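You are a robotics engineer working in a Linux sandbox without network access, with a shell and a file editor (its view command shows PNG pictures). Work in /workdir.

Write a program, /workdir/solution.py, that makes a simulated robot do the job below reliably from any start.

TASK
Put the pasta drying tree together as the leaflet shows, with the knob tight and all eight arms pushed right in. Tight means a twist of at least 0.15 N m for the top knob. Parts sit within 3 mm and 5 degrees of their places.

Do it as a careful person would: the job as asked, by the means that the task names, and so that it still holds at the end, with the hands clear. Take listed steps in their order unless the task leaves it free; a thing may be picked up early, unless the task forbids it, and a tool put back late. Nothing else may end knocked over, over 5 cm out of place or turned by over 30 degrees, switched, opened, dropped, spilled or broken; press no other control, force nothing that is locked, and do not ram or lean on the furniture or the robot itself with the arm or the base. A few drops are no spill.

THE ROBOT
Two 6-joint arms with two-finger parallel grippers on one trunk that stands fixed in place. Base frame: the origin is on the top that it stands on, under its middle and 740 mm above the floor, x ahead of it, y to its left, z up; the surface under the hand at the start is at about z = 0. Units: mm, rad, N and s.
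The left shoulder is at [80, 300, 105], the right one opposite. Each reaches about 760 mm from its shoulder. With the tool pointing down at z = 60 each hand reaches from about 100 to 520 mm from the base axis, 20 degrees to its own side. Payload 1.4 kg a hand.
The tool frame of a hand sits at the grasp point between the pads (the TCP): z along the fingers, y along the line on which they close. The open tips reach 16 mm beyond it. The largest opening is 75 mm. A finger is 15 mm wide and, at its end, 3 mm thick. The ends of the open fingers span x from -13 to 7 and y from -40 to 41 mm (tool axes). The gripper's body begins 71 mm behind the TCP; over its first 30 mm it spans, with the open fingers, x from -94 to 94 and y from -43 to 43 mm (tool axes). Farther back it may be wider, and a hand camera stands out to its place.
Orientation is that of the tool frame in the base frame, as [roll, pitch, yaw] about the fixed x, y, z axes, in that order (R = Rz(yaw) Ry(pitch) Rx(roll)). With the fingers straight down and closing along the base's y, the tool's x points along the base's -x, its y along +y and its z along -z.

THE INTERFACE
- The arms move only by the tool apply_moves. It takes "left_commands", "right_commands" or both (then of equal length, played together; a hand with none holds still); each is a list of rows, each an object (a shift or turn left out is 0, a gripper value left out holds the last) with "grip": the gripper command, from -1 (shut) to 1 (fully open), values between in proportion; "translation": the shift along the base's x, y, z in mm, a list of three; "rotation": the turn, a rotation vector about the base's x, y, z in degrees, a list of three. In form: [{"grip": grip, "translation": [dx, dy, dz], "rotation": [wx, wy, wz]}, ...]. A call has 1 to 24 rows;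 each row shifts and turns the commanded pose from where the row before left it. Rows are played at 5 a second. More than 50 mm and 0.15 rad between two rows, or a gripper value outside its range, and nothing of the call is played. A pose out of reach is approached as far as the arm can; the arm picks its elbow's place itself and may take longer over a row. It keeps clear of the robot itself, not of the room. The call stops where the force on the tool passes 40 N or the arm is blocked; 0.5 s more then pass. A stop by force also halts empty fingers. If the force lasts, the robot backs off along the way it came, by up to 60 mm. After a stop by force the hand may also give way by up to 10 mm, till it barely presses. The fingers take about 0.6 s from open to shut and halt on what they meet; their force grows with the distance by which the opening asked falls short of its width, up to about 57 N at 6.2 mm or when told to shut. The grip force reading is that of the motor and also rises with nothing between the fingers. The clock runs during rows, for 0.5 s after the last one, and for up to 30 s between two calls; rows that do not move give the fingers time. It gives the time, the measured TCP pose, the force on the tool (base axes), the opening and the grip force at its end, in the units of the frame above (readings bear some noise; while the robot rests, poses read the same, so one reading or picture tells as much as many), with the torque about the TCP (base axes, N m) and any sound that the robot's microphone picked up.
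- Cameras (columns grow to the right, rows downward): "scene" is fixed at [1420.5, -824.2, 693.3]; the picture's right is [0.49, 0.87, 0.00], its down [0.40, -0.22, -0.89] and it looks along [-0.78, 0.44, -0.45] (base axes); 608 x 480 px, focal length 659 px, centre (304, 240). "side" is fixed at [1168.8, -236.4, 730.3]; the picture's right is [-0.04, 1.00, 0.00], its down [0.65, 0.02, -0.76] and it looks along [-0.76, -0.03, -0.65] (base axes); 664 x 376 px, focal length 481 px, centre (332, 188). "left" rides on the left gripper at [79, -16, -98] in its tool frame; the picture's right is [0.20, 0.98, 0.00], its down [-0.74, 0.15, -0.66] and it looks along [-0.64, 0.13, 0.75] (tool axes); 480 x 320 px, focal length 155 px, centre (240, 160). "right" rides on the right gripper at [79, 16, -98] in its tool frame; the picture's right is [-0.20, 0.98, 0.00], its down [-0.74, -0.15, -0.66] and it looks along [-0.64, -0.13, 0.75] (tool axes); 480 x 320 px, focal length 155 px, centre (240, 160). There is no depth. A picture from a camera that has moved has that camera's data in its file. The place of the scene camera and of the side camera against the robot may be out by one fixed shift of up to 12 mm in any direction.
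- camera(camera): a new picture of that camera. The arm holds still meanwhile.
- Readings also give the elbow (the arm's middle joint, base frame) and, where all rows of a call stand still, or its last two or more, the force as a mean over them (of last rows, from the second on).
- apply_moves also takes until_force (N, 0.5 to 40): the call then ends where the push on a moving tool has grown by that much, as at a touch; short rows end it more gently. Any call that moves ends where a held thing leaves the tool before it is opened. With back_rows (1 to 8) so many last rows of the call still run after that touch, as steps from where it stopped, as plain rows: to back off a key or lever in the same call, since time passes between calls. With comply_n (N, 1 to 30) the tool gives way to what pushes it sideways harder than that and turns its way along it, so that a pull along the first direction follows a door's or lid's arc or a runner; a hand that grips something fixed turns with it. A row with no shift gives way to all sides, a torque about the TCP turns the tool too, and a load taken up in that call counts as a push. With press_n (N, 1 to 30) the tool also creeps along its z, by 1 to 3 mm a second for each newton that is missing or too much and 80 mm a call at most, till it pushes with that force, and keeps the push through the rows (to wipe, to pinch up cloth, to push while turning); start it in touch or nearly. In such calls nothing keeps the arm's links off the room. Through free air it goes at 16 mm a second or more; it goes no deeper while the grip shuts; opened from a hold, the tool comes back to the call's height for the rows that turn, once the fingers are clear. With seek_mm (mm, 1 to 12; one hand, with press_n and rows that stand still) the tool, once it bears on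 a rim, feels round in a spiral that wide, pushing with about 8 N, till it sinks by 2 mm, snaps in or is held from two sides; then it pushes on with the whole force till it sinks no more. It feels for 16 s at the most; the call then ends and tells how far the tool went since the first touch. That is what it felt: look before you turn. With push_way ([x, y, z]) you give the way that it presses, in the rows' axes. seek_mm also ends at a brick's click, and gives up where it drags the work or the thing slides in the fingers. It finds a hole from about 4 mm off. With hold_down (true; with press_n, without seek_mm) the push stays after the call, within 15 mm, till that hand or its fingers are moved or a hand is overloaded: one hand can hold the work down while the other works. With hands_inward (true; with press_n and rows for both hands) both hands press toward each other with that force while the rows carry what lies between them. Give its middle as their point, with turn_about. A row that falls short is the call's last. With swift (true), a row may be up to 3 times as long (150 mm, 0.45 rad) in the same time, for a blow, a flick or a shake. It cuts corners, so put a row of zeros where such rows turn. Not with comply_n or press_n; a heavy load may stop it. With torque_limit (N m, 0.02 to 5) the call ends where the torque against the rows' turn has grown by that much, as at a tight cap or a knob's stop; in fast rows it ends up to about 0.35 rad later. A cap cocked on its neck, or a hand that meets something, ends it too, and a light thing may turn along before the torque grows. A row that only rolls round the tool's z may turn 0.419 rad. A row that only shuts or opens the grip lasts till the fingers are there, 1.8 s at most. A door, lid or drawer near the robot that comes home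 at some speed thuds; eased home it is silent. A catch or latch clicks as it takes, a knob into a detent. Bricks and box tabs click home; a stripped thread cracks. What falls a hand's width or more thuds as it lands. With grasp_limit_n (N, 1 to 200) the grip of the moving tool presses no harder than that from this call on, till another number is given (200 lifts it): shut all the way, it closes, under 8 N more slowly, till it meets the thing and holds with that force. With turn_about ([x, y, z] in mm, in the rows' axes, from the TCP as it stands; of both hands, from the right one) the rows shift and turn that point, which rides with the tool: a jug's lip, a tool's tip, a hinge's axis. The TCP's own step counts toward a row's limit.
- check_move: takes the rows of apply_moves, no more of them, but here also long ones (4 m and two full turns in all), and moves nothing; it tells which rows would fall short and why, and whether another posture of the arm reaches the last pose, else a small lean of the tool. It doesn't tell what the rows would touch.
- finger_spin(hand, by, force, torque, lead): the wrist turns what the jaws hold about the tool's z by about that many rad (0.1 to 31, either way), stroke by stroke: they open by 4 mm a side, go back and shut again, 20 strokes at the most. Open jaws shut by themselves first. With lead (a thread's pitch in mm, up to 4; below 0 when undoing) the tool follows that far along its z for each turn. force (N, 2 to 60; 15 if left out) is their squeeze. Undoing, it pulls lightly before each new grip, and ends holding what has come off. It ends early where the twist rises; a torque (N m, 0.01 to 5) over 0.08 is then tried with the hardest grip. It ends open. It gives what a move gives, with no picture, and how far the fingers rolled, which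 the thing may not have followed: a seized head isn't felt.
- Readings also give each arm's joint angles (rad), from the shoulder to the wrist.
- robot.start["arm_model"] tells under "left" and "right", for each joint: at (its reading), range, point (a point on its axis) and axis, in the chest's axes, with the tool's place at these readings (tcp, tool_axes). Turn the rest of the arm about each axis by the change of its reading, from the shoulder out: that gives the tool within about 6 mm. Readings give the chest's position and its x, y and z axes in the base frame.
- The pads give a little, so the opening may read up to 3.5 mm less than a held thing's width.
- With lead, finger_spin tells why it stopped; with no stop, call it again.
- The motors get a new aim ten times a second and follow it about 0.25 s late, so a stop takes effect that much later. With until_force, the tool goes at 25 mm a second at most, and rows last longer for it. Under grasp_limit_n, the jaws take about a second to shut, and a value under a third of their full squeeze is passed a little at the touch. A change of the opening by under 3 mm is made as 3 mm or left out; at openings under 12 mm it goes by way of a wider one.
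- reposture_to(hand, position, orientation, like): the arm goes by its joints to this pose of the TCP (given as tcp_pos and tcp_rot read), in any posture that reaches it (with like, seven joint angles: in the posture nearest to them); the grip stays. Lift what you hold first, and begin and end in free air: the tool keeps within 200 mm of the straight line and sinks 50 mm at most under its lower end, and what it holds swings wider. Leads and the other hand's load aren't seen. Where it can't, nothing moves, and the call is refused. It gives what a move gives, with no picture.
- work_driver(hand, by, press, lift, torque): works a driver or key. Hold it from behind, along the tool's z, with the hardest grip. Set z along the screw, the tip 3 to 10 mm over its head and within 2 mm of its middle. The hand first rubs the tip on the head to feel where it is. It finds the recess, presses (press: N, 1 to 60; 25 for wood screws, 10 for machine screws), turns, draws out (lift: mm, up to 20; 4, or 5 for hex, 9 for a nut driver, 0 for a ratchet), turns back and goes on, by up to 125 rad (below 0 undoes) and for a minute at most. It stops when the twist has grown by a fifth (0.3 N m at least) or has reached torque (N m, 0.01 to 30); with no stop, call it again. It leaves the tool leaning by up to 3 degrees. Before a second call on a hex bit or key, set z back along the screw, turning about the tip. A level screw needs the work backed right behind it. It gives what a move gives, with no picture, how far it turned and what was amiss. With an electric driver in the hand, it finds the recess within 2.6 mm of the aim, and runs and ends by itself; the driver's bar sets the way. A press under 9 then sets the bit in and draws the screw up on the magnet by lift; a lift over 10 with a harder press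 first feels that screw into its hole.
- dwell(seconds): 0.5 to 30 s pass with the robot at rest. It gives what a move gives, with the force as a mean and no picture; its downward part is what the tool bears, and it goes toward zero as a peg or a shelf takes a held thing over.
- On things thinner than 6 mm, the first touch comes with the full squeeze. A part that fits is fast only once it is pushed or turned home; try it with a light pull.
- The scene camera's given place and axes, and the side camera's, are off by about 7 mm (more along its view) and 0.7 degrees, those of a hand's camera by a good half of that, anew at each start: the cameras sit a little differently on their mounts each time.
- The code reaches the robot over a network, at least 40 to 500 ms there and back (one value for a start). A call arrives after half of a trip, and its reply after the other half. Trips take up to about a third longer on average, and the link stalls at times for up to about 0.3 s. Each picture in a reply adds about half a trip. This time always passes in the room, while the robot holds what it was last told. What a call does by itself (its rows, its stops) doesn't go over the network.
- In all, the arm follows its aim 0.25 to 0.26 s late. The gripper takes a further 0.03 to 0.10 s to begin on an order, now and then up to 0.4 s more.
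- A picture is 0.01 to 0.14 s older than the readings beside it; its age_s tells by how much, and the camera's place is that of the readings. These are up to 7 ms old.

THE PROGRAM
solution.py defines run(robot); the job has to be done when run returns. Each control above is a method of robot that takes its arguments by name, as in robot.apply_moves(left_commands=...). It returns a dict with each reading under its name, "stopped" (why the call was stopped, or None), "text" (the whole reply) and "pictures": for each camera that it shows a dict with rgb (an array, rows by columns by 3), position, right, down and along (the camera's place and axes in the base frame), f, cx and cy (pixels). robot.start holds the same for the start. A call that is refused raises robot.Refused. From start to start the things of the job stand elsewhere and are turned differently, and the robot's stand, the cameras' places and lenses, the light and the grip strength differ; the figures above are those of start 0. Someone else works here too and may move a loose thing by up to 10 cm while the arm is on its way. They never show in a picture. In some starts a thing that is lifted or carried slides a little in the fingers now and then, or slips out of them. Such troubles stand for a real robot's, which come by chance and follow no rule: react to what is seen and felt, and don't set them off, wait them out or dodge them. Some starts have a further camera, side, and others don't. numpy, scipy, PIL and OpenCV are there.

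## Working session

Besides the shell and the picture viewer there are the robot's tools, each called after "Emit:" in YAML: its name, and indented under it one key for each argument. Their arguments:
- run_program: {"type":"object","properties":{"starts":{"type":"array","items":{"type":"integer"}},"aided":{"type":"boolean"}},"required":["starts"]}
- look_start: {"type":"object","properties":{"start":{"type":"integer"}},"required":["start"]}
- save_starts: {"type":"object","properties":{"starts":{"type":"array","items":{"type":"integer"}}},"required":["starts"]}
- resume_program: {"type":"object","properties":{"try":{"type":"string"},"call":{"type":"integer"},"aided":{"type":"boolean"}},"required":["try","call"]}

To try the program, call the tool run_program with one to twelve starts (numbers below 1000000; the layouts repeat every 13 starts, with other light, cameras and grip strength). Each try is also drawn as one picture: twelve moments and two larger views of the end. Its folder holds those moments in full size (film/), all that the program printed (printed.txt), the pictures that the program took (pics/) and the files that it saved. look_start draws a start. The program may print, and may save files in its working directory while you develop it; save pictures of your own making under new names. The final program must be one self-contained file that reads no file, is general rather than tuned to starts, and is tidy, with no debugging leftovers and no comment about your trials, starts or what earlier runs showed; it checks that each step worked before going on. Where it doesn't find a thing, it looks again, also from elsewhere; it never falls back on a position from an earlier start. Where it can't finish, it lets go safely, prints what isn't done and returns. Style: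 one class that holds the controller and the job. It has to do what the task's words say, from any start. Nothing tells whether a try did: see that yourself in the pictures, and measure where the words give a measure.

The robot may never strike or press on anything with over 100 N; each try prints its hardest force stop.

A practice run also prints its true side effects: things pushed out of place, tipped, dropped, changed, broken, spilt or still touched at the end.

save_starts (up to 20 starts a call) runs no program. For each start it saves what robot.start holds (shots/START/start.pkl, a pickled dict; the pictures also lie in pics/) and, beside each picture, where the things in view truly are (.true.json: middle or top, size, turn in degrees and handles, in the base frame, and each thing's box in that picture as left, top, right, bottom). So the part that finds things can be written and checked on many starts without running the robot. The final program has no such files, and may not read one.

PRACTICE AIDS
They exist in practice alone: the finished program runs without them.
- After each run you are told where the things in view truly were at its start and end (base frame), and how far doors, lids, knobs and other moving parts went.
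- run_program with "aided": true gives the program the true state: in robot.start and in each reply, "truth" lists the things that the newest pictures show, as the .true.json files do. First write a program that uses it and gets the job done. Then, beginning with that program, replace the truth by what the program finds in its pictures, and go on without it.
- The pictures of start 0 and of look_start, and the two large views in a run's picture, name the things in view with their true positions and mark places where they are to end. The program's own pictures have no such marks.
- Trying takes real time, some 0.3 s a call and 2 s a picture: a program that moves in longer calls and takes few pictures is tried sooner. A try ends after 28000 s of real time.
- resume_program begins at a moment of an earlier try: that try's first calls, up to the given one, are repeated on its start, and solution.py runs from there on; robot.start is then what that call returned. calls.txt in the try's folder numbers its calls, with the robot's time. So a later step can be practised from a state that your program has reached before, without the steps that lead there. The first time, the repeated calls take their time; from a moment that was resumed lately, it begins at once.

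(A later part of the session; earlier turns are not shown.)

```bash
cd /workdir && cat src/kin.py src/shapes.py src/picture.py
```

```text
"""Puts a pasta drying tree together with two arms.

A Kalman filter holds the places of all parts together with the errors of the arms and cameras, and
is corrected by matching the parts' edges in every picture. Grasps, viewpoints and paths are chosen
by trying many of them against a model of the room. Lengths are in mm, angles in rad, forces in N.
"""
import re
from collections import Counter, namedtuple
from contextlib import suppress
from functools import lru_cache, partial

import cv2
import numpy as np
from scipy import ndimage
from scipy.optimize import linear_sum_assignment
from scipy.sparse.csgraph import dijkstra
from scipy.spatial import ConvexHull
from scipy.spatial.transform import Rotation

EX, EY, EZ = np.eye(3)
DEG = np.pi / 180
HANDS = ('left', 'right')
OTHER = {'left': 'right', 'right': 'left'}


# ---------------------------------------------------------------- poses (4 x 4, alone or in stacks)

def dot(a, b):
    return np.einsum('...i,...i', a, b)


def norm(v):
    return np.sqrt(dot(v, v))


def unit(v):
    v = np.asarray(v, float)
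    return v / (norm(v)[..., None] + 1e-12)


def wrap(a, period=2 * np.pi):
    return (a + period / 2) % period - period / 2


def pose(R=np.eye(3), p=(0, 0, 0)):
    R, p = np.asarray(R), np.asarray(p)
    T = np.zeros(np.broadcast_shapes(R.shape[:-2], p.shape[:-1]) + (4, 4))
    T[..., :3, :3], T[..., :3, 3], T[..., 3, 3] = R, p, 1
    return T


def shift(x=0.0, y=0.0, z=0.0):
    return pose(p=np.stack(np.broadcast_arrays(x, y, z), -1))


def plane_turn(i, j, angle):
    T = np.tile(np.eye(4), np.shape(angle) + (1, 1))
    T[..., i, i] = T[..., j, j] = np.cos(angle)
    T[..., j, i], T[..., i, j] = np.sin(angle), -np.sin(angle)
    return T


def rx(angle):
    return plane_turn(1, 2, angle)


def ry(angle):
    return plane_turn(2, 0, angle)


def rz(angle):
    return plane_turn(0, 1, angle)


def inv(T):
    R = np.swapaxes(T[..., :3, :3], -1, -2)
    return pose(R, -(R @ T[..., :3, 3:])[..., 0])


def apply(T, points):
    return np.asarray(points, float) @ T[:3, :3].T + T[:3, 3]


def rotvec(T):
    return Rotation.from_matrix(T[..., :3, :3]).as_rotvec()


def twist(x):
    """The pose of a small move: a shift and a rotation vector."""
    return pose(Rotation.from_rotvec(x[..., 3:]).as_matrix(), x[..., :3])


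def untwist(T):
    return np.concatenate([T[..., :3, 3], rotvec(T)], -1)


def adjoint(T):
    """Takes a small move from T's own frame to the outer one."""
    A = np.zeros((6, 6))
    A[:3, :3] = A[3:, 3:] = T[:3, :3]
    A[:3, 3:] = np.cross(T[:3, 3], T[:3, :3].T).T
    return A


def sigmas(shifts, degrees):
    return np.r_[np.broadcast_to(shifts, 3), np.broadcast_to(degrees, 3) * DEG]


def scatter(sigma, frame=np.eye(4)):
    """The covariance of an unknown small move that is given in the axes of a frame."""
    A = adjoint(frame)
    return A @ np.diag(sigma ** 2) @ A.T


def moved(T, by):
    """T shifted along the outer axes."""
    return pose(T[..., :3, :3], T[..., :3, 3] + by)


def yaw_of(T):
    return np.arctan2(T[..., 1, 0] - T[..., 0, 1], T[..., 0, 0] + T[..., 1, 1])


def blend(A, B, share):
    """The poses these shares of the way from A to B."""
    return A @ twist(np.multiply.outer(share, untwist(inv(A) @ B)))


def gap(A, B):
    """Distance and angle between poses."""
    c = (np.sum(A[..., :3, :3] * B[..., :3, :3], (-1, -2)) - 1) / 2
    return norm(A[..., :3, 3] - B[..., :3, 3]), np.arccos(np.clip(c, -1, 1))


def grid(*values):
    """All combinations of the values, as one flat array for each."""
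    return [g.ravel() for g in np.meshgrid(*values, indexing='ij')]


def circle(n):
    return np.arange(n) * 2 * np.pi / n


# ---------------------------------------------------------------- the arms

# Joints: azimuth, shoulder, elbow, wrist pitch, wrist yaw, roll.
BASE = {'left': np.array([60.0, 300.0, 0.0]), 'right': np.array([60.0, -300.0, 0.0])}
LINKS = np.array([(0, 0, 0), (20, 0, 105), (0, 0, 264), (-60, 0, 245), (0, 0, 74), (0, 0, 0)], float)
AXES = (2, 1, 1, 1, 0, 2)
TOOL = np.array([44.0, 0.0, 166.3])
Q_LOW = np.array([-2.58, -1.0, 0.30, -1.535, -1.53, -2.059])
Q_HIGH = np.array([2.58, 2.05, 3.05, 1.535, 1.53, 2.059])
STIFFNESS = 1000 * np.array([80, 80, 80, 10, 10, 10.0])
FRICTION, LOAD_FRICTION = np.array([0.32, 0.53, 0.75, 0.7, 0.65, 0.55]), np.array([0, 7, 6, 33, 33, 0]) / 1e5
SAG = np.array([0, 0, -0.3, 0.15, 0, 0]) * DEG
MASSES = ((1, 1.4, (0, 0, 132)), (2, 1.0, (-30, 0, 122)), (3, 0.45, (0, 0, 37)), (4, 0.4, (0, 0, 0)),
          (5, 0.7, (9, 0, 71)))


def chain(hand, q, links=LINKS):
    """The frames of the six joints, and of the tool."""
    q = np.asarray(q)
    frames = [pose(p=BASE[hand])]
    for i, axis in enumerate(AXES):
        step = (rx, ry, rz)[axis](q[..., i])
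        step[..., :3, 3] = links[i]
        frames.append(frames[-1] @ step)
    return frames[1:] + [frames[-1] @ pose(p=TOOL)]


def fk(hand, q):
    return chain(hand, q)[-1]


def ik(hand, T):
    """Joint angles for tool poses. Limits aren't applied; too far a pose gives a straight elbow."""
    R = T[..., :3, :3]
    wrist = T[..., :3, 3] - R @ TOOL - BASE[hand]
    azimuth = np.arctan2(wrist[..., 1], wrist[..., 0])
    L = rz(-azimuth)[..., :3, :3] @ R
    pitch = np.arctan2(L[..., 0, 2], L[..., 2, 2]) % (2 * np.pi)
    r = norm(wrist[..., :2]) - LINKS[1, 0] - LINKS[4, 2] * np.sin(pitch)
    z = wrist[..., 2] - LINKS[1, 2] - LINKS[4, 2] * np.cos(pitch)
    upper, fore = norm(LINKS[2:4])
    bend = np.arccos(np.clip((r * r + z * z - upper ** 2 - fore ** 2) / (2 * upper * fore), -1, 1))
    shoulder = np.arctan2(r, z) - np.arctan2(fore * np.sin(bend), upper + fore * np.cos(bend))
    elbow = bend - np.arctan2(LINKS[3, 0], LINKS[3, 2])
    return np.stack([azimuth, shoulder, elbow, wrap(pitch - shoulder - elbow),
                     np.arcsin(np.clip(-L[..., 1, 2], -1, 1)), np.arctan2(L[..., 1, 0], L[..., 1, 1])], -1)


def leeway(q):
    """How far the joints are from their nearest limit."""
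    return np.minimum(q - Q_LOW, Q_HIGH - q).min(-1)


def screws(frames):
    """The small move, in the base frame, that each joint makes per rad."""
    axes = np.array([F[:3, a] for F, a in zip(frames, AXES)])
    return np.vstack([np.cross([F[:3, 3] for F in frames[:6]], axes).T, axes.T])


def torques(frames, point, force, joints=6):
    """What a force at a point asks of the joints, in N mm."""
    return np.r_[force, np.cross(point, force)] @ screws(frames) * (np.arange(6) < joints)


def weight_torques(frames):
    return sum(torques(frames, apply(frames[i], at), -9.81 * mass * EZ, i + 1) for i, mass, at in MASSES)


def friction(hand, q):
    """How far each joint stays behind its command."""
    return (FRICTION + LOAD_FRICTION * np.abs(weight_torques(chain(hand, q)))) * DEG


def read_pose(reply, hand):
    return pose(Rotation.from_euler('xyz', reply[hand + '_tcp_rot']).as_matrix(), reply[hand + '_tcp_pos'])


# The arm as balls (x, y, z, radius), for a finger and by the frame that carries them.
FINGER_BALLS = np.array([(x, r, z, r) for z, r, xs in (
    (14.5, 1.6, (-5, 0.5, 5.5)), (6, 2.2, (-13, -4, 5)), (-4, 3, (-21, -8, 4)), (-15, 4.2, (-31, -14, 3)),
    (-27, 6.5, (-38, -19, 1)), (-40, 9, (-49, -25, -2)), (-56, 12, (-60, -32, -5)),
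    (-64, 11, (-82,))) for x in xs])
HAND_BALLS = np.array([(x, y, -82, 15) for x in (-80, -44, -14) for y in (-35, -12, 12, 35)]
                      + [(-44, 0, z, 33) for z in (-105, -135, -165)]
                      + [(5, 4, -140, 12), (27, 8, -132, 12), (48, 12, -124, 12), (66, 15, -116, 12),
                         (85, 18, -106, 20)], float)
LINK_BALLS = {1: np.array([(0, 0, z, 48) for z in (20, 80, 140, 200, 264)], float),
              2: np.array([(-60, 0, z, 42) for z in (10, 60, 110, 160, 205, 245)], float),
              3: np.array([(0, 0, 35, 40), (-35, 0, 74, 38), (-72, 0, 74, 38)], float)}


def carry(T, balls):
    """Where balls are that these poses carry."""
    return balls[:, :3] @ np.swapaxes(T[..., :3, :3], -1, -2) + T[..., None, :3, 3]


def hand_balls(hand, opening):
    finger = FINGER_BALLS + [0, opening / 2, 0, 0]
    return np.vstack([finger, finger * [1, -1, 1, 1], HAND_BALLS * [1, 1 if hand == 'right' else -1, 1, 1]])


def to_segment(points, a, b):
    """Distance from points (stack, n, 3) to segments (stack, 3)."""
    run, offset = (b - a)[..., None, :], points - a[..., None, :]
    along, length = (offset @ np.swapaxes(run, -1, -2))[..., 0], dot(run, run)
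    share = np.clip(along / length, 0, 1)
    return np.sqrt(np.abs(dot(offset, offset) - share * (2 * along - share * length)))


def distances(a, b):
    """Distances between two sets of points."""
    return np.sqrt(np.abs(dot(a, a)[..., None] + dot(b, b) - 2 * a @ b.T))


def box_corners(boxes):
    return (boxes[:, None, 0] + boxes[:, None, 1] * np.transpose(grid(*[(-1, 1)] * 3))).reshape(-1, 3)


def to_boxes(points, boxes):
    """Signed distance from points to the nearest of some boxes in their own axes."""
    nearest = np.inf
    for middle, half in boxes:
        x, y, z = (np.abs(points[..., i] - middle[i]) - half[i] for i in range(3))
        outside = np.sqrt(np.maximum(x, 0) ** 2 + np.maximum(y, 0) ** 2 + np.maximum(z, 0) ** 2)
        nearest = np.minimum(nearest, outside + np.minimum(np.maximum(np.maximum(x, y), z), 0))
    return nearest


# ---------------------------------------------------------------- models of the parts

class Shape:
    """A thing's model in its own frame: edges to match, solids that hide, boxes and balls that collide."""

    STEP = 2.0

    def __init__(self, colour, weight=0.0, symmetries=np.eye(4)[None]):
        self.colour, self.weight, self.symmetries = colour, weight, symmetries
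        self.solids, self.cones, self.edges, self.boxes, self.balls = [], [], [], [], []
        self.rests, self.grasps, self.creases = [], [], True

    def solid(self, lo, hi, cuts=()):
        """A box, cut by further planes (normal, offset)."""
        planes = [(*n, d) for n, d in zip(np.vstack([np.eye(3), -np.eye(3)]), [*hi, *(-np.array(lo, float))])]
        self.solids.append(np.array(planes + [(*unit(n), d / norm(n)) for n, d in cuts]))

    def block(self, lo, hi):
        """A box that collides, filled with balls for when it is carried."""
        lo, hi = np.array(lo, float), np.array(hi, float)
        self.boxes.append([(lo + hi) / 2, (hi - lo) / 2])
        r = min(hi - lo) / 2
        counts = np.ceil((hi - lo - 2 * r) / (1.5 * r)).astype(int) + 1
        self.balls += [(*p, r) for p in zip(*grid(*[np.linspace(a + r, b - r, n) for a, b, n in zip(lo, hi, counts)]))]

    def edge(self, a, b, n1, n2):
        a, b = np.array(a, float), np.array(b, float)
        n = max(1, int(norm(b - a) / self.STEP + 0.37))
        self.edges += [[a + s * (b - a), (b - a) / n, unit(n1), unit(n2)] for s in (np.arange(n) + 0.5) / n]

    def square(self, T, half, hole=False):
        """The rim of a square face, or of a square hole, that looks along T's z axis."""
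        for side in T @ rz(circle(4)):
            self.edge(*apply(side, [(half, -half, 0), (half, half, 0)]), T[:3, 2], side[:3, 0] * (-1 if hole else 1))

    def bar(self, half, z0, z1, ends=(True, True)):
        """A square bar along z."""
        self.solid((-half, -half, z0), (half, half, z1))
        self.block((-half, -half, z0), (half, half, z1))
        for T in rz(circle(4)):
            self.edge(*apply(T, [(half, half, z0), (half, half, z1)]), T[:3, 0], T[:3, 1])
        for end, T in zip(ends, (shift(z=z0) @ rx(np.pi), shift(z=z1))):
            if end:
                self.square(T, half)

    def rim(self, T, radius, n1, n2):
        """A circle about T's z axis; the normals beside it are given as (outward, along z)."""
        n = int(2 * np.pi * radius / self.STEP) // 4 * 4 + 4
        for R in (T @ rz(circle(n)))[:, :3, :3]:
            self.edges.append([T[:3, 3] + radius * R[:, 0], R[:, 1] * 2 * np.pi * radius / n,
                               R @ unit([n1[0], 0, n1[1]]), R @ unit([n2[0], 0, n2[1]])])

    def turned(self, profile):
        """A turned body, given by (radius, z) from bottom to top."""
        steps = list(zip(profile, profile[1:]))
        normals = [(0, -1)] + [(b[1] - a[1], a[0] - b[0]) for a, b in steps] + [(0, 1)]
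        for (r, z), n1, n2 in zip(profile, normals, normals[1:]):
            self.rim(shift(z=z), r, n1, n2)
        for (r0, z0), (r1, z1) in steps:
            self.cones.append((r0, z0, r1, z1))
            slope, r = (r0 - r1) / (z1 - z0), max(r0, r1)
            self.solid((-r, -r, z0), (r, r, z1),
                       [((np.cos(a), np.sin(a), slope), 0.97 * r0 + slope * z0) for a in circle(10)])
        r = max(r for r, _ in profile)
        self.block((-r, -r, profile[0][1]), (r, r, profile[-1][1]))

    def pinch(self, width, places, frame=np.eye(4), depths=(5, 0, -4, -8)):
        """Grasps that close along the frame's y axis, coming from all round it. A place is (point, cost)."""
        for point, extra in places:
            for angle, depth in zip(*grid(circle(72), depths)):
                T = pose(p=point) @ frame @ ry(angle) @ shift(z=depth)
                self.grasps.append((T, width, extra + max(0, -depth) ** 2 / 40))

    def leaves_room(self, grasp):
        balls = hand_balls('right', grasp[1] + 8)
        return np.min(to_boxes(apply(grasp[0], balls[:, :3]), self.boxes) - balls[:, 3]) > 3

    def finish(self):
        self.edges = np.reshape(self.edges, (-1, 4, 3))
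        self.boxes, self.balls = np.reshape(self.boxes, (-1, 2, 3)), np.reshape(self.balls, (-1, 4))
        size = max(len(s) for s in self.solids)
        self.planes = np.array([np.vstack([s] + [s[:1]] * (size - len(s))) for s in self.solids])
        points = np.vstack([self.edges[:, 0], self.balls[:, :3]])
        self.middle = (points.min(0) + points.max(0)) / 2
        ends = [self.edges[:, 0] + k * self.edges[:, 1] for k in (0.5, -0.5)]
        ends = np.vstack(ends) if len(self.edges) else box_corners(self.boxes)
        self.corners = ends[ConvexHull(ends.round(1)).vertices]
        self.radius = norm(points - self.middle).max() + (10 if self.creases else 70)
        self.grasps = [np.array(column) for column in zip(*filter(self.leaves_room, self.grasps))]
        self.rests = [moved(T, -apply(T, self.middle) * [1, 1, 0] - apply(T, points)[:, 2].min() * EZ)
                      for T in self.rests]
        return self

    def contours(self, eye):
        """Edge points that face the eye: place, step along the edge, and the outward way (zero at a crease)."""
        P, D, N1, N2 = self.edges.transpose(1, 0, 2)
        view = unit(eye - P)
        f1, f2 = np.sum(N1 * view, 1), np.sum(N2 * view, 1)
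        front, back = np.maximum(f1, f2), np.minimum(f1, f2)
        sharp = (np.sum(N1 * N2, 1) < 0.6) & self.creases
        keep = (front > 0) & ((back < 0) | (sharp & (back > 0.12)))
        found = [(P[keep], D[keep], ((N1 + N2) * (back < 0)[:, None])[keep])]
        for r0, z0, r1, z1 in self.cones:
< truncated lines 375-388 >
...(self.middle[None], eye[None], points)[:, 0] < self.radius + max(grow, 0)
        if near.any():
            normals = self.planes[..., :3]
            rate = np.tensordot(points[near] - eye, normals, (1, 2))
            t = (self.planes[..., 3] + grow - normals @ eye) / np.where(np.abs(rate) < 1e-9, 1e-9, rate)
            enter = np.where(rate < 0, t, 0).max(2).clip(0)
            leave = np.where(rate >= 0, t, 1).min(2).clip(None, 1)
            hidden[near] = (enter < leave).any(1)
        return hidden


class Group:
    """Shapes in fixed poses that lie on the table together and are matched as one."""

    colour, rests = 'wood', [np.eye(4)]

    def __init__(self, members):
        self.members = members
        corners = np.vstack([apply(T, shape.corners) for shape, T in members])
        self.corners = corners[ConvexHull(corners.round()).vertices]
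        self.middle = (corners.min(0) + corners.max(0)) / 2

    def contours(self, eye):
        found = []
        for shape, T in self.members:
            P, D, out = shape.contours(apply(inv(T), eye))
            found.append((apply(T, P), D @ T[:3, :3].T, out @ T[:3, :3].T))
        return [np.vstack(part) for part in zip(*found)]

    def hides(self, eye, points):
        return np.any([shape.hides(apply(inv(T), eye), apply(inv(T), points)) for shape, T in self.members], 0)


SIDES = [np.eye(4), rx(np.pi / 2), rx(np.pi), rx(-np.pi / 2)]


def foot_shape(upper):
    s = Shape('pale', 1.3, rz(circle(2)))
    notch, flat, toe, hole = 20.5, 44, 16, 10.4
    z0, z1 = (15, 30) if upper else (0, 15)
    half = [(notch, 15), (notch, 0), (120, 0), (120, toe), (flat, 30)] if upper else \
        [(120, 0), (120, toe), (flat, 30), (notch, 30), (notch, 15)]
    side = np.array(half + [(-x, z) for x, z in half[::-1]], float)
    runs = np.roll(side, -1, 0) - side
    normals = np.stack([runs[:, 1], 0 * runs[:, 0], -runs[:, 0]], 1)
    for i, (x, z) in enumerate(side):
        s.edge((x, -20, z), (x, 20, z), normals[i - 1], normals[i])
        for y in (-20, 20):
            s.edge((x, y, z), (x + runs[i, 0], y, z + runs[i, 1]), normals[i], (0, y, 0))
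    s.square(shift(z=z1), hole, hole=True)
    s.square(shift(z=z0) @ rx(np.pi), hole, hole=True)
    slope = (30 - toe) / (120 - flat)
    for k in (1, -1):
        s.solid((-120, -20, 0), (120, 20, 30), [((-k, 0, 0), -notch), ((k * slope, 0, 1), 30 + slope * flat)])
        s.solid((-flat, -20, z0), (flat, 20, z1), [((-k, 0, 0), -hole)])
        s.solid((-flat, -20, z0), (flat, 20, z1), [((0, -k, 0), -hole)])
    s.block((-75, -20, 0), (75, 20, 30))
    s.block((-120, -20, 0), (120, 20, 24))
    s.pinch(40, [((x, 0, 16), abs(x) / 30) for x in (-62, -48, -36, 36, 48, 62)])
    s.rests = SIDES
    return s.finish()


def post_shape():
    s = Shape('pale', 1.0, rz(circle(4)))
    s.bar(10, 0, 28, (True, False))
    s.bar(14, 28, 208)
    s.bar(6.9, 208, 290, (False, True))
    s.turned([(3, 290), (3, 300)])
    s.pinch(28, [((0, 0, z), abs(z - 130) / 40) for z in (80, 105, 130, 155, 180)])
    s.rests = SIDES[1:2]
    return s.finish()


def hub_shape(colour, turn):
    """A hub in the frame of its faces; its square hole is turned against them."""
    s = Shape(colour, 0.5, np.vstack([rz(circle(4)), shift(z=26) @ rx(np.pi) @ rz(circle(4))]))
    s.bar(29, 0, 26)
    s.solids.clear()
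    for T in rz(circle(4)):
        s.solid((-29, -29, 0), (29, 29, 26), [(-(rz(turn) @ T)[:3, 0], -7.3)])
        s.rim(T @ shift(28.3, 0, 13) @ ry(np.pi / 2), 6.5, (0, 1), (-1, 0))
    s.square(shift(z=26) @ rz(turn), 7.3, hole=True)
    s.square(rx(np.pi) @ rz(turn), 7.3, hole=True)
    s.pinch(58, [((x, 0, 13), abs(x) / 20) for x in (-14, 0, 14)])
    s.pinch(26, [((-14, 0, 13), 1.0)], rx(np.pi / 2))
    s.rests = SIDES[:2]
    return s.finish()


def collar_shape():
    s = Shape('pale', 0.15, np.vstack([rz(circle(24)), shift(z=30) @ rx(np.pi) @ rz(circle(24))]))
    s.turned([(17.9, 0), (17.9, 30)])
    s.rim(shift(z=30), 10.2, (0, 1), (-1, 0))
    s.rim(shift(z=0), 10.2, (0, -1), (-1, 0))
    s.pinch(36, [((0, 0, 15), 0.0)])
    s.rests = SIDES[:2]
    return s.finish()


def knob_shape():
    s = Shape('dark', 0.2, rz(circle(24)))
    s.turned([(13.7, 0), (13.7, 11.5), (16.8, 17), (16.8, 27), (9, 35)])
    s.pinch(34, [((0, 0, 22), 0.0)])
    s.rests = [np.eye(4), rx(np.pi), rx(np.pi / 2 - 0.18)]
    return s.finish()


def dowel_shape():
    s = Shape('pale', 0.12, np.vstack([rz(circle(24)), rx(np.pi) @ rz(circle(24))]))
    s.turned([(5, -85), (6, -83), (6, 83), (5, 85)])
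    s.pinch(12, [((0, 0, z), abs(z) / 25) for z in (-25, 0, 25)], depths=(0, -4, -8, -12))
    s.rests = SIDES[1:2]
    return s.finish()


def rack_shape():
    """The rest that four dowels lie on, side by side along x."""
    s = Shape('pale')
    for lo, hi in (((-64, -56, 0), (64, -44, 17)), ((-64, 44, 0), (64, 56, 17)), ((-12, -44, 0), (12, 44, 5))):
        s.solid(lo, hi)
        s.block(lo, hi)
    return s.finish()


@lru_cache(maxsize=8)
def fingers_shape(opening):
    """Both fingers in the tool's frame. Only their silhouettes are matched."""
    s = Shape('robot')
    s.creases = False
    sections = ((-5.8, 8.1, 1.5, 14), (-27.3, 9.1, 6, -15.3), (-45.8, 10.4, 16.7, -44), (-62, 11, 24, -66))
    for side in (1, -1):
        ends = np.array([[(x0, 0, z), (x1, 0, z), (x1, y, z), (x0, y, z)] for x0, x1, y, z in sections])
        ends = (ends + [0, opening / 2, 0]) * [1, side, 1]
        for a, b in zip(ends[:2], ends[1:]):
            faces = side * np.cross(np.roll(b, -1, 0) - b, a - b)
            for i in range(4):
                s.edge(a[i], b[i], faces[i - 1], faces[i])
        for a, b in ((ends[0] + 2 * EZ, ends[1]), (ends[1], ends[3])):
            s.solids.append(ConvexHull(np.vstack([a, b])).equations * [1, 1, 1, -1])
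    s.solid((-85, -55, -100), (12, 55, -52))
    return s.finish()


# ---------------------------------------------------------------- pictures

def ramp(value, zero, one):
    return np.clip((value - zero) / (one - zero), 0, 1)


class Picture:
    """A camera picture with its pinhole model; the pose has x right, y down and z along the view."""

    WAYS = 8

    def __init__(self, shot):
        self.image = cv2.GaussianBlur(np.asarray(shot['rgb'], np.float32), (0, 0), 0.6)
        self.f = shot['f']
        self.centre = np.array([shot['cx'] - 0.5, shot['cy'] - 0.5])
        self.size = np.array(self.image.shape[1::-1])
        u, _, vt = np.linalg.svd(np.stack([shot['right'], shot['down'], shot['along']], 1))
        self.pose = pose(u @ vt, shot['position'])
        red, green, blue = np.log(self.image + 4).transpose(2, 0, 1)
        self.tones = np.stack([red - green, blue - green, green], -1)
        across, down = (cv2.Sobel(self.image, cv2.CV_32F, i, 1 - i) / 8 for i in (1, 0))
        xx, xy, yy = (np.sum(a * b, 2) for a, b in ((across, across), (across, down), (down, down)))
        steps = [np.sqrt(np.abs(np.cos(a) ** 2 * xx + np.sin(2 * a) * xy + np.sin(a) ** 2 * yy), dtype=np.float32)
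                 for a in circle(self.WAYS) / 2]
        self.edges = np.array([cv2.GaussianBlur(ramp(step - steps[i - self.WAYS // 2], 1.0, 9.0), (0, 0), 1.0)
                               for i, step in enumerate(steps)])
        self.colours = {}

    def classify(self, table):
        """Tells wood, table and robot apart, given the table's tones in this camera."""
        red, blue, light = (self.tones - np.float32(table)).transpose(2, 0, 1)
        glare = ramp(self.image[..., 0], 238, 248) * ramp(blue, 0.09, 0.03)
        wood = np.maximum(glare, ramp(red - 0.7 * blue, 0.2, 0.34) * ramp(red, 0.1, 0.2))
        self.colours = {'wood': wood, 'pale': wood * ramp(light, -1.7, -1.2),
                        'dark': np.maximum(wood * ramp(light, 0.2, -0.1), ramp(light, -0.9, -1.3)),
                        'robot': ramp(light, 0.0, -0.4) * ramp(red, 0.42, 0.32),
                        'table': ramp(np.hypot(red, 0.8 * blue), 0.11, 0.07) * ramp(light, -1.3, -1.0)}

    def project(self, points):
        return self.centre + self.f * points[..., :2] / np.maximum(points[..., 2:], 1e-3)

    def inside(self, pixels, border=2):
        return np.all((pixels >= border) & (pixels <= self.size - 1 - border), -1)

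    def sample(self, image, pixels):
        pixels = np.ascontiguousarray(pixels, np.float32)
        return cv2.remap(image, pixels, None, cv2.INTER_LINEAR, borderMode=cv2.BORDER_REPLICATE)

    def on_plane(self, camera, height=0.0):
        """Where each pixel's ray meets a level plane; far away if it doesn't."""
        flat = (np.stack(np.meshgrid(*map(np.arange, self.size)), -1) - self.centre) / self.f
        rays = flat @ camera[:3, :2].T + camera[:3, 2]
        return camera[:2, 3] + rays[..., :2] * (camera[2, 3] - height) / np.maximum(-rays[..., 2:], 1e-3)


class Outline:
    """The edges that a shape shows in a picture, and their fit to that picture."""

    def __init__(self, picture, shape, X, hidden):
        """X is the shape's pose in the camera's frame; hidden tells which points there other things cover."""
        self.picture, self.shape = picture, shape
        eye = inv(X)[:3, 3]
        P, D, out = shape.contours(eye)
        seen = apply(X, P)
        pixels = picture.project(seen)
        length = norm(picture.project(apply(X, P + D)) - pixels)
        keep = np.flatnonzero((seen[:, 2] > 20) & picture.inside(pixels, 4) & (length > 0.05))
        spacing = max(1.5, length[keep].sum() / 260)
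        keep = keep[np.diff(np.cumsum(length[keep]) // spacing, prepend=-1) > 0]
        keep = keep[~shape.hides(eye, P[keep])]
        keep = keep[~hidden(seen[keep])]
        self.points, self.steps, self.outward = P[keep], D[keep], out[keep]
        self.lengths = np.maximum(length[keep], spacing)
        self.outer = self.outward.any(1)
        self.length = self.lengths.sum()

    def at(self, X):
        """Pixels, outward normals, and how the pixels follow a small move of the shape."""
        picture, seen = self.picture, apply(X, self.points)
        pixels = picture.project(seen)
        lens = np.concatenate([np.tile(picture.f * np.eye(2), (len(seen), 1, 1)),
                               (picture.centre - pixels)[..., None]], 2) @ X[:3, :3] / seen[:, 2, None, None]
        normals = unit(np.einsum('nij,nj->ni', lens, self.steps))[:, ::-1] * [1, -1]
        normals[np.einsum('ni,nij,nj->n', normals, lens, self.outward) < 0] *= -1
        return pixels, normals, np.concatenate([lens, np.cross(self.points[:, None], lens)], 2)

    def spread(self, X, cov):
        """The ways in which the pose is unsure (columns, one sigma each), and the pixels that each amounts to."""
        _, normals, flow = self.at(X)
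        rows = np.einsum('ni,nij->nj', normals, flow)
        root = np.linalg.cholesky(cov + 1e-12 * np.eye(6))
        sizes, ways = np.linalg.eigh(root.T @ rows.T @ rows @ root / len(rows))
        return root @ ways, np.sqrt(sizes.clip(0))

    def guesses(self, X, cov, rng):
        """The few poses within the uncertainty at which the outline lies best on edges."""
        ways, sizes = self.spread(X, cov)
        if sizes[-1] < 0.7:
            return [X]
        picture, some = self.picture, slice(None, None, 1 + len(self.points) // 70)
        pixels, normals, flow = (a[some] for a in self.at(X))
        draws = 1.3 * rng.standard_normal((int(min(9000, 3 * np.prod(1 + 3 * sizes))), 6)) * (sizes > 0.35)
        draws[0] = 0
        shifted = pixels + (draws @ (flow @ ways).reshape(-1, 6).T).reshape(len(draws), -1, 2)
        u, v = np.clip(np.rint(shifted).astype(np.int32), 0, picture.size - 1).transpose(2, 0, 1)
        way = np.rint(np.arctan2(normals[:, 1], normals[:, 0]) / np.pi * picture.WAYS).astype(int) % picture.WAYS
        colour = picture.sample(picture.colours[self.shape.colour], shifted - 1.5 * normals * self.outer[some, None])
        score = np.mean((0.25 + picture.edges[way, v, u]) * colour, 1) - 0.004 * np.sum(draws ** 2, 1)
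        found = []
        for _ in range(3):
            best = draws[score.argmax()]
            found.append(X @ twist(ways @ best))
            score[norm((draws - best) * sizes) < 2.5] = -1
            if score.max() < 0:
                break
        return found

    def offsets(self, pixels, normals, reach):
        """How far along its normal each point finds an edge, and how clear that edge is."""
        picture, along = self.picture, np.arange(-reach - 1, reach + 1.1, 0.5)
        profile = picture.sample(picture.image, pixels[:, None] + along[:, None] * normals[:, None])
        step = norm(profile[:, 2:] - profile[:, :-2])
        peaks = (step[:, 1:-1] >= step[:, :-2]) & (step[:, 1:-1] > step[:, 2:])
        score = np.minimum(step[:, 1:-1], 30) * peaks * np.exp(-0.5 * (along[2:-2] / reach) ** 2)
        i, j = np.arange(len(score)), score.argmax(1)
        a, b, c = step[i, j], step[i, j + 1], step[i, j + 2]
        offset = along[j + 2] + np.clip(0.25 * (a - c) / np.minimum(a - 2 * b + c, -1e-6), -0.5, 0.5)
        inner = pixels + (offset - 1.5 * self.outer)[:, None] * normals
        colour = picture.sample(picture.colours[self.shape.colour], inner[None])[0]
        return offset, ramp(score[i, j], 4, 14) * ramp(colour, 0.1, 0.5)

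    def refine(self, X, prior, cov, reaches):
        """Draws the pose onto the edges. Gives it, the share of edges found, and what they tell of prior's error."""
        stiffness = np.linalg.inv(cov + 1e-12 * np.eye(6))
        for reach in reaches:
            pixels, normals, flow = self.at(X)
            offset, clear = self.offsets(pixels, normals, reach)
            rows, so_far, x = np.einsum('ni,nij->nj', normals, flow), untwist(inv(prior) @ X), np.zeros(6)
            for _ in range(3):
                weight = clear * np.minimum(self.lengths, 3) / (1 + ((offset - rows @ x) * 2.5 / reach) ** 2) ** 2
                information, pull = rows.T @ (rows * weight[:, None]), rows.T @ (weight * offset)
                x = np.linalg.solve(information + stiffness, pull - stiffness @ so_far)
            X = X @ twist(x)
        worth = self.lengths * np.where(self.outer, 1, 0.35)
        share = np.sum(worth * ramp(clear, 0, 0.5) * ramp(np.abs(offset - rows @ x), 1.2, 0.6)) / worth.sum()
        return X, share, information, information @ so_far + pull


def match(picture, shape, X, cov, hidden, rng, outline=None):
    """Fits a shape whose pose in the camera's frame is about X. Gives what refine gives and the edges' length."""
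    outline = outline or Outline(picture, shape, X, hidden)
    if outline.length < 20:
        return None
    fits = [outline.refine(guess, X, cov, (3, 2)) for guess in outline.guesses(X, cov, rng)]
    best = max(fits, key=lambda fit: fit[1])[0]
    if gap(best, X)[0] > 0.7 or gap(best, X)[1] > DEG:
        outline = Outline(picture, shape, best, hidden)
    return (*outline.refine(best, X, cov, (2, 1.5, 1.5)), outline.length) if outline.length >= 20 else None
```

```bash
cd /workdir && cat src/finder.py src/world.py
```

```text
# ---------------------------------------------------------------- finding things that lie on the table

def hull(pixels):
    return cv2.convexHull(np.float32(pixels))


def centroid(polygon):
    moments = cv2.moments(polygon)
    return np.array([moments['m10'], moments['m01']]) / max(moments['m00'], 1e-6)


def overlap(a, b):
    """The share of their union that two convex polygons have in common."""
    common = cv2.intersectConvexConvex(a, b)[0]
    return common / (cv2.contourArea(a) + cv2.contourArea(b) - common)


class Finder:
    """Tells what the patches of wood in one picture are, and how they lie."""

    ANYWHERE = sigmas((40, 40, 0.3), (0.2, 0.2, 5))

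    def __init__(self, picture, camera, doubt, hidden):
        """doubt is the covariance of the camera's pose; hidden tells which points in its frame are covered."""
        self.picture, self.camera, self.doubt, self.hidden = picture, camera, doubt, hidden

    def ground(self, pixels, height):
        rays = (pixels - self.picture.centre) / self.picture.f @ self.camera[:3, :2].T + self.camera[:3, 2]
        return self.camera[:3, 3] + rays * (self.camera[2, 3] - height) / np.maximum(-rays[..., 2:], 1e-3)

    def silhouette(self, shape, X):
        return hull(self.picture.project(apply(X, shape.corners)))

    def patches(self, known):
        """The outlines and colours of the patches of wood on the table, less the known (shape, pose) pairs."""
        picture = self.picture
        taken = np.zeros(picture.size[::-1], np.uint8)
        for shape, T in known:
            X = inv(self.camera) @ T
            if apply(X, shape.corners)[:, 2].min() > 5:
                cv2.fillConvexPoly(taken, np.int32(self.silhouette(shape, X).round()), 1)
        taken = cv2.dilate(taken, np.ones((5, 5))) > 0
        wood = cv2.morphologyEx(np.uint8(picture.colours['wood'] > 0.5), cv2.MORPH_CLOSE, np.ones((2, 2)))
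        count, labels, boxes, centres = cv2.connectedComponentsWithStats(np.uint8((wood > 0) & ~taken))
        for label in range(1, count):
            far = norm(self.ground(centres[label], 15) - self.camera[:3, 3])
            if boxes[label, 4] < max(45, (18 * picture.f / far) ** 2) or far > 5 * picture.f:
                continue
            patch = np.uint8(labels == label)
            ring = (cv2.dilate(patch, np.ones((11, 11))) > cv2.dilate(patch, np.ones((5, 5)))) & ~taken
            table = ring & (picture.colours['table'] > 0.5)
            if table.sum() > 0.4 * ring.sum():
                light = picture.tones[..., 2]
                yield hull(np.argwhere(patch)[:, ::-1]), np.percentile(light[patch > 0], 80) - np.median(light[table])

    def guesses(self, outline, shape, rest):
        """The two poses in which a shape that rests this way would cover a patch best: (overlap, pose)."""
        centre, back, middle = centroid(outline), inv(self.camera), apply(rest, shape.middle)
        corners = cv2.boxPoints(cv2.minAreaRect(np.float32(self.ground(outline[:, 0], 15)[:, :2])))
        yaws = rz(np.arctan2(*(corners[1] - corners[0])[::-1]) + circle(24))
        fits = []
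        for T in moved(yaws @ moved(rest, -middle), self.ground(centre, middle[2])):
            drawn = self.silhouette(shape, back @ T)
            if 0.4 < cv2.contourArea(drawn) / (cv2.contourArea(outline) + 1) < 2.2:
                aside = centre - centroid(drawn)
                fits.append((overlap(np.float32(drawn + aside), outline),
                             moved(T, self.ground(centre + aside, middle[2]) - self.ground(centre, middle[2]))))
        return sorted(fits, key=lambda fit: -fit[0])[:2]

    def leeway(self, shape, T):
        """How far a guessed pose may be off, as a covariance in the shape's frame."""
        middle = apply(T, shape.middle)
        sight = middle - self.camera[:3, 3]
        level, view = inv(T) @ pose(p=middle), adjoint(inv(T))
        cov = view @ self.doubt @ view.T + scatter(self.ANYWHERE, level)
        across = np.linalg.svd(sight[None])[2][1:] @ adjoint(inv(level))[:3]
        noise = (1.5 + 1.5 * norm(sight) / self.picture.f) ** 2 * np.eye(2)
        return cov - cov @ across.T @ np.linalg.solve(across @ cov @ across.T + noise, across @ cov)

    def identify(self, outline, tone, kinds, rng):
        """Which of the named shapes a patch is: (name, guessed pose, fit); None unless one is clearly the best."""
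        guesses = [(cover, name, i, T) for name, shape in kinds.items()
                   if (tone < -0.2 if shape.colour == 'dark' else tone > -0.35)
                   for i, rest in enumerate(shape.rests) for cover, T in self.guesses(outline, shape, rest)]
        enough = max([0.55] + [guess[0] - 0.17 for guess in guesses])
        scores, verdicts = {None: 0.67}, {}
        for cover, name, i, T in guesses:
            shape = kinds[name]
            fit = cover > enough and match(self.picture, shape, inv(self.camera) @ T, self.leeway(shape, T),
                                           self.hidden, rng)
            if fit:
                score = fit[1] - 0.5 * (1 - overlap(self.silhouette(shape, fit[0]), outline)) + 0.04 * (i == 0)
                if score > scores.get((name, i), 0):
                    scores[name, i], verdicts[name, i] = score, (name, T, fit)
        best, *others = sorted(scores, key=scores.get, reverse=True)
        self.scores = scores #D
        return verdicts[best] if best and scores[best] - scores[others[0]] > 0.05 else None


# ---------------------------------------------------------------- what is known of the world

class Body:
    """A part or a camera. Its pose is held relative to its parent: the table (None), a hand or another body."""

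    def __init__(self, name, shape, T, parent, state):
        self.name, self.shape, self.pose, self.parent, self.state = name, shape, T, parent, state
        self.play = np.zeros((6, 6))
        self.found = self.fitted = False
        self.misses = 0

    def stack(self):
        """The body and those that it rests on."""
        return [self] + (self.parent.stack() if isinstance(self.parent, Body) else [])

    def root(self):
        return self.stack()[-1]


class World:
    """A Kalman filter over the errors of the arms, the cameras' mounts and the places of the parts."""

    # An arm's errors: its mount, and for each joint an offset, flex, play and an unforeseeable rest; link lengths.
    MOUNT, OFFSET, FLEX, PLAY, SLOP, LENGTHS = (slice(6 * i, 6 * i + 6) for i in range(6))
    SLOP_SIGMA = np.array([0.12, 0.08, 0.08, 0.12, 0.15, 0.2]) * DEG
    ARM_SIGMA = np.r_[sigmas(2.5, 0.25), np.array([1, 1.5, 1.5, 2, 2, 2]) * DEG, np.full(6, 1e-4 * DEG),
                      np.full(6, 0.15 * DEG), SLOP_SIGMA, np.full(6, 0.7)]

    def __init__(self, start, rng):
        self.rng = rng
        self.cov = np.diag(np.tile(self.ARM_SIGMA, 2) ** 2)
        stand = np.vstack([np.vstack([adjoint(pose(p=-BASE[hand])), np.zeros((30, 6))]) for hand in HANDS])
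        self.cov += stand @ np.diag(sigmas(2, (0.8, 0.8, 0.1)) ** 2) @ stand.T
        self.errors = {hand: np.zeros(36) for hand in HANDS}
        self.joints = {hand: ik(hand, read_pose(start, hand)) for hand in HANDS}
        self.opening = {hand: start[hand + '_gripper_width'] for hand in HANDS}
        self.bodies, self.cameras, self.mounts, self.hints = [], {}, {}, {}
        self.table_tones, self.calibrations = {}, dict.fromkeys(HANDS, 0)
        for name, shot in sorted(start['pictures'].items(), key=lambda item: item[0] in HANDS):
            T = Picture(shot).pose
            if name in HANDS:
                self.mounts[name] = inv(read_pose(start, name)) @ T
                self.cameras[name] = self.add(name, None, self.mounts[name], sigmas((2.7, 2.7, 4.5), 0.3), name)
            else:
                self.cameras[name] = self.add(name, None, T, sigmas((8, 8, 12), 0.6))
        self.part = {name: self.add(name, shape) for name, shape in (
            ('lower foot', foot_shape(False)), ('upper foot', foot_shape(True)), ('post', post_shape()),
            ('pale hub', hub_shape('pale', 0)), ('collar', collar_shape()),
            ('dark hub', hub_shape('dark', np.pi / 4)), ('knob', knob_shape()))}
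        dowel, racks = dowel_shape(), [self.add('rack', rack_shape()) for _ in range(2)]
        self.dowels = [self.add('dowel', dowel, shift(x, 0, 18) @ rx(np.pi / 2), sigmas((0.5, 0.3, 1.5), 0.3), rack)
                       for rack in racks for x in (-48, -16, 16, 48)]

    def add(self, name, shape, T=np.eye(4), sigma=np.zeros(6), parent=None):
        body = Body(name, shape, T, parent, slice(len(self.cov), len(self.cov) + 6))
        self.cov = np.pad(self.cov, (0, 6))
        self.cov[body.state, body.state] = body.play = scatter(sigma)
        self.bodies.append(body)
        return body

    @property
    def parts(self):
        """The things whose place is known."""
        return [body for body in self.bodies if body.root().found]

    @staticmethod
    def arm_state(hand):
        return slice(0, 36) if hand == 'left' else slice(36, 72)

    def arm(self, hand, q):
        """The tool's true pose at these readings, and how it moves with each of the arm's errors."""
        e, load = self.errors[hand], weight_torques(chain(hand, q))
        lean = np.tanh(load / 50)
        links = LINKS.copy()
        stretched = ((1, 0), (2, 0), (2, 2), (3, 0), (3, 2), (4, 2))
        links[tuple(zip(*stretched))] += e[self.LENGTHS]
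        base = pose(p=BASE[hand])
        mount = base @ twist(e[self.MOUNT]) @ inv(base)
        bent = q + e[self.OFFSET] + e[self.FLEX] * load + e[self.PLAY] * lean + e[self.SLOP]
        frames = [mount @ F for F in chain(hand, bent, links)]
        turns = screws(frames)
        slides = np.array([np.r_[frames[i - 1][:3, axis], 0, 0, 0] for i, axis in stretched]).T
        return frames[-1], np.hstack([adjoint(mount @ base), turns, turns * load, turns * lean, turns, slides])

    def readings_for(self, hand, T):
        """The joint readings at which the tool truly has this pose."""
        q = wanted = ik(hand, T)
        for _ in range(3):
            q = q + wanted - ik(hand, self.arm(hand, q)[0])
        return q

    def place(self, thing):
        """The pose of a body or a hand in the base frame."""
        if thing is None:
            return np.eye(4)
        if thing in HANDS:
            return self.arm(thing, self.joints[thing])[0]
        return self.place(thing.parent) @ thing.pose

    def sway(self, thing):
        """The small move, in the base frame, that each error in the state gives a body or a hand."""
        if isinstance(thing, Body):
            J = self.sway(thing.parent)
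            J[:, thing.state] = adjoint(self.place(thing))
            return J
        J = np.zeros((6, len(self.cov)))
        if thing:
            J[:, self.arm_state(thing)] = self.arm(thing, self.joints[thing])[1]
        return J

    def relative(self, body, to):
        """How the errors move a body against another thing, in the body's own frame."""
        return adjoint(inv(self.place(body))) @ (self.sway(body) - self.sway(to))

    def doubt(self, body, to=None):
        H = self.relative(body, to)
        return H @ self.cov @ H.T

    def read(self, hand, q):
        """Takes new joint readings. The farther a joint has gone, the less is known of its slop."""
        change = np.abs(q - self.joints[hand])
        kept = np.exp(-change / 0.3 - 0.25 * np.tanh(change / (0.4 * DEG)))
        rows = np.arange(72)[self.arm_state(hand)][self.SLOP]
        self.errors[hand][self.SLOP] *= kept
        self.cov[rows] *= kept[:, None]
        self.cov[:, rows] *= kept
        self.cov[rows, rows] += self.SLOP_SIGMA ** 2 * (1 - kept ** 2)
        self.joints[hand] = q

    def loosen(self, body, sigma, frame=None):
        """Allows for an unknown move of a body, in its own axes or about another frame."""
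        self.cov[body.state, body.state] += scatter(sigma, np.eye(4) if frame is None else inv(self.place(body)) @ frame)

    def jog(self, body, scale=1.0):
        """Allows for a nudge, by which a body and those that it rests on have moved within their play."""
        for link in body.stack():
            self.cov[link.state, link.state] += link.play * (scale if link is body.root() else min(scale, 1.5)) ** 2

    def hold(self, body, hand):
        """Lets a body move with a hand from now on."""
        H = self.relative(body, hand)
        body.pose, body.parent = inv(self.place(hand)) @ self.place(body), hand
        self.cov[body.state] = H @ self.cov
        self.cov[:, body.state] = self.cov @ H.T
        body.play = scatter(sigmas((1, 0.1, 1), (0.4, 1.5, 0.4)), inv(body.pose))
        body.found, body.fitted = True, False

    def reset(self, body, parent, T, sigma, play):
        """Forgets where a body was and puts it at a pose relative to a parent."""
        body.pose, body.parent, body.play, body.found, body.misses = T, parent, play, True, 0
        self.cov[body.state] = 0
        self.cov[:, body.state] = 0
        self.loosen(body, sigma)

    def lay(self, body, T, sigma):
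        """Takes a body to lie on the table at about this pose."""
        level = pose(p=apply(T, body.shape.middle))
        self.reset(body, None, T, sigmas(0.2, 0.1), scatter(sigmas((1, 1, 0), (0, 0, 0.7)), inv(T) @ level))
        self.loosen(body, sigma, level)

    def lose(self, body):
        """Gives up a body's place, and so that of all that rests on it."""
        self.reset(body, None, self.place(body), np.zeros(6), body.play)
        body.found = body.fitted = False

    def correct(self, H, information, pull):
        """A Kalman step for a measurement of H times the errors, in information form."""
        spread = self.cov @ H.T
        gain = spread @ np.linalg.inv(np.eye(len(H)) + information @ H @ spread)
        step = gain @ pull
        self.cov -= gain @ information @ spread.T
        self.cov = (self.cov + self.cov.T) / 2
        for hand in HANDS:
            self.errors[hand] += step[self.arm_state(hand)]
        for body in self.bodies:
            body.pose = body.pose @ twist(step[body.state])

    def constrain(self, body, to, frame, wanted, sigma):
        """Takes it as known that a frame on a body has the wanted pose, in the axes with a finite sigma."""
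        T = self.place(body) @ frame
        information = np.diag(1 / sigma ** 2)
        self.correct(adjoint(inv(frame)) @ self.relative(body, to), information, information @ untwist(inv(T) @ wanted))

    def arm_balls(self, hand):
        """The places and radii of the balls that make up an arm."""
        T = self.place(hand)
        frames = chain(hand, ik(hand, T))
        groups = [(T, hand_balls(hand, self.opening[hand]))] + [(frames[i], b) for i, b in LINK_BALLS.items()]
        return np.vstack([carry(F, b) for F, b in groups]), np.concatenate([b[:, 3] for _, b in groups])

    def screen(self, name, without=(), camera=None):
        """A test of which points in a camera's frame are hidden from it by the robot or by parts."""
        arms = [hand for hand in HANDS if camera is None or hand != name]
        camera = self.place(self.cameras[name]) if camera is None else camera
        eye, fingers = camera[:3, 3], 2 * len(FINGER_BALLS)
        covers = [(part.shape, inv(self.place(part)), -0.3) for part in self.parts if part not in without]
        covers += [(fingers_shape(round(self.opening[hand], 1)),
                    self.cameras[hand].pose @ inv(camera) if hand == name else inv(self.place(hand)),
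                    1.2 if hand == name else 2.5) for hand in HANDS if hand not in without]
        centres, radii = (np.concatenate([a[fingers:] for a in both]) for both in zip(*map(self.arm_balls, arms)))
        apart = norm(centres - eye) > radii + 25

        def hidden(points):
            points = apply(camera, points)
            mask = (to_segment(centres[apart], eye, points) < radii[apart]).any(1)
            for shape, back, grow in covers:
                mask[~mask] = shape.hides(apply(back, eye), apply(back, points[~mask]), grow)
            return mask
        return hidden

    def shows(self, hand, tool, points):
        """The share of the points that a hand's camera would have in view, or in front of it, from a tool pose."""
        camera = tool @ self.cameras[hand].pose
        seen = apply(inv(camera), points)
        within = (np.abs(seen[:, 0]) < 1.35 * seen[:, 2]) & (np.abs(seen[:, 1]) < 0.93 * seen[:, 2])
        return np.mean(within & ~self.screen(hand, camera=camera)(seen - 24 * unit(seen)))

    def develop(self, name, shot):
        """Makes a picture ready for matching, and takes the arm's readings from it."""
        picture = Picture(shot)
        if name in HANDS:
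            self.read(name, ik(name, picture.pose @ inv(self.mounts[name])))
        red, blue = picture.tones[..., 0], picture.tones[..., 1]
        near = norm(picture.on_plane(self.place(self.cameras[name])) - [120, -200]) < 380
        green = near & (red < -0.07) & (blue < -0.05) & (blue > -0.32) & (picture.tones[..., 2] > 4)
        count, tones = self.table_tones.get(name, (300, (-0.19, -0.17, 4.8)))
        if green.sum() > 0.7 * count:
            self.table_tones[name] = count, tones = max(count, green.sum()), np.median(picture.tones[green], 0)
        picture.classify(tones)
        return picture

    def take(self, H, fit, X, floor):
        """Corrects the filter by a fit, allowing for errors that all its edges have in common."""
        view = adjoint(inv(X))
        distance = norm(X[:3, 3])
        common = np.diag(floor ** 2) + view @ np.diag(sigmas((0, 0, 0.003 * distance), 0.04) ** 2) @ view.T
        soften = np.linalg.inv(np.eye(6) + fit[2] @ common)
        self.correct(H, soften @ fit[2], soften @ fit[3])

    def see_fingers(self, hand, picture):
        """Learns how a hand's camera sits from where it shows the fingers."""
        camera = self.cameras[hand]
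        H, X = -adjoint(inv(self.place(hand))) @ (self.sway(camera) - self.sway(hand)), inv(camera.pose)
        fit = match(picture, fingers_shape(round(self.opening[hand], 1)), X, H @ self.cov @ H.T,
                    self.screen(hand, [hand]), self.rng)
        if fit and fit[1] > 0.7:
            self.take(H, fit, X, sigmas(1.2, 0.6))
            self.calibrations[hand] += 1

    def together(self, parts):
        """The shape of some parts as they lie, in the first one's frame."""
        back = inv(self.place(parts[0]))
        return Group([(part.shape, back @ self.place(part)) for part in parts]) if parts[1:] else parts[0].shape

    def family(self, root):
        """A body and all that rests on it."""
        return [root] + [body for body in self.bodies if root in body.stack()[1:]]

    def see_parts(self, name, picture, parts, share=0.6, length=20, floor=sigmas(0.15, 0.15)):
        """Matches parts as one, and takes the fit if that share of their edges is found. Gives the share found,
        or None if too little is in view."""
        camera, T = self.cameras[name], self.place(parts[0])
        X = inv(self.place(camera)) @ T
        H = adjoint(inv(T)) @ (np.mean([self.sway(part) for part in parts], 0) - self.sway(camera))
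        fit = match(picture, self.together(parts), X, H @ self.cov @ H.T + scatter(sigmas(0.2, 0.2)),
                    self.screen(name, parts), self.rng)
        self.fits[parts[0] if len(parts) < 2 or parts[0].name == 'rack' and floor[0] < 1 else self.cameras[name]] = fit and (round(fit[1], 2), round(fit[4])) #D
        if not fit or fit[4] < max(length, 45 * (fit[1] <= share)):
            return None
        if fit[1] > share:
            self.take(H, fit, X, floor)
        return fit[1]

    def see(self, name, picture):
        """Corrects the filter by all that a picture shows, the clearest things first. Gives the parts seen."""
        if name in HANDS and self.calibrations[name] < 3 and self.opening[name] > 70:
            self.see_fingers(name, picture)
        camera = self.cameras[name]
        back = inv(self.place(camera))

        def rank(part):
            seen = apply(back @ self.place(part), part.shape.edges[::9, 0])
            shown = (seen[:, 2] > 20) & picture.inside(picture.project(seen))
            return np.sum(shown / np.maximum(norm(seen), 80) ** 2) * (0.1 if part.name == 'dowel' else 1)

        def blur(part):
            H = adjoint(shift(*-part.shape.middle))[:3] @ self.relative(part, camera)
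            return picture.f * np.sqrt(np.trace(H @ self.cov @ H.T)) / norm(apply(back @ self.place(part), part.shape.middle))
        self.fits, self.events = {}, [] #D
        ranks = {part: rank(part) for part in self.parts}
        shown = sorted((part for part in ranks if ranks[part] > 0), key=ranks.get, reverse=True)
        lying = [part for part in shown if part.root().parent is None]
        unsure = min(map(blur, lying), default=0)
        if unsure > 1.2 and (self.see_parts(name, picture, lying, 0.5, 150, sigmas(2, 0.5)) or 0) <= 0.5 and unsure > 5:
            return set()
        self.unsure = unsure #D
        racks = list(dict.fromkeys(part.parent for part in lying if part.root().name == 'rack'))
        groups = [self.family(rack) for rack in racks]
        groups = [[part] for part in shown if part.name != 'dowel'] + groups + [[p] for p in shown if p.name == 'dowel']
        shares = {group[0]: self.see_parts(name, picture, group) for group in groups}
        for group in groups:
            part = group[0]
            if shares[part] is not None and shares[part] <= 0.6 and part.parent not in racks:
                cov = self.cov.copy()
                was, first = self.place(part), self.fits[part] #D
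                self.jog(part, 4)
                if (self.see_parts(name, picture, group, 0.75, 50 + 40 * len(group)) or 0) > 0.75:
                    shares[part] = 1
                    self.events.append(('nudged', part.name, first, self.fits[part], untwist(inv(was) @ self.place(part)) * U)) #D
                else:
                    self.cov = cov
            if shares[part] is not None:
                part.misses = 0 if shares[part] > 0.6 else part.misses + (shares[part] < 0.45)
        self.discover(name, picture)
        return {part for part in shares if (shares[part] or 0) > 0.6}

    def discover(self, name, picture):
        """Looks for what isn't found, or is missed at its place, among the patches that nothing known explains."""
        roots = [body for body in self.bodies if body.shape and body.parent is None]
        sought = [body for body in roots if not body.found or body.misses > 1]
        if not sought:
            return
        camera = self.cameras[name]
        unsure = [part for root in sought for part in self.family(root)]

        def finder():
            J = self.sway(camera)
            return Finder(picture, self.place(camera), J @ self.cov @ J.T, self.screen(name, unsure))
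        kinds = {'dowel': self.dowels[0].shape, **{body.name: self.together(self.family(body)) for body in roots + sought[::-1]}}
        self.hints[name] = []
        for outline, tone in list(finder().patches([(p.shape, self.place(p)) for p in self.parts if p not in unsure])):
            kind, T, fit = finder().identify(outline, tone, kinds, self.rng) or (None, None, None)
            body = next((body for body in sought if body.name == kind), None)
            if body:
                self.events.append(('found', kind, round(fit[1], 2), body.found, apply(T, kinds[kind].middle))) #D
                self.lay(body, T, Finder.ANYWHERE)
                self.take(self.relative(body, camera), fit, inv(self.place(camera)) @ T, sigmas(0.5, 0.5))
                sought.remove(body)
            else:
                self.hints[name].append(finder().ground(centroid(outline), 15))
```

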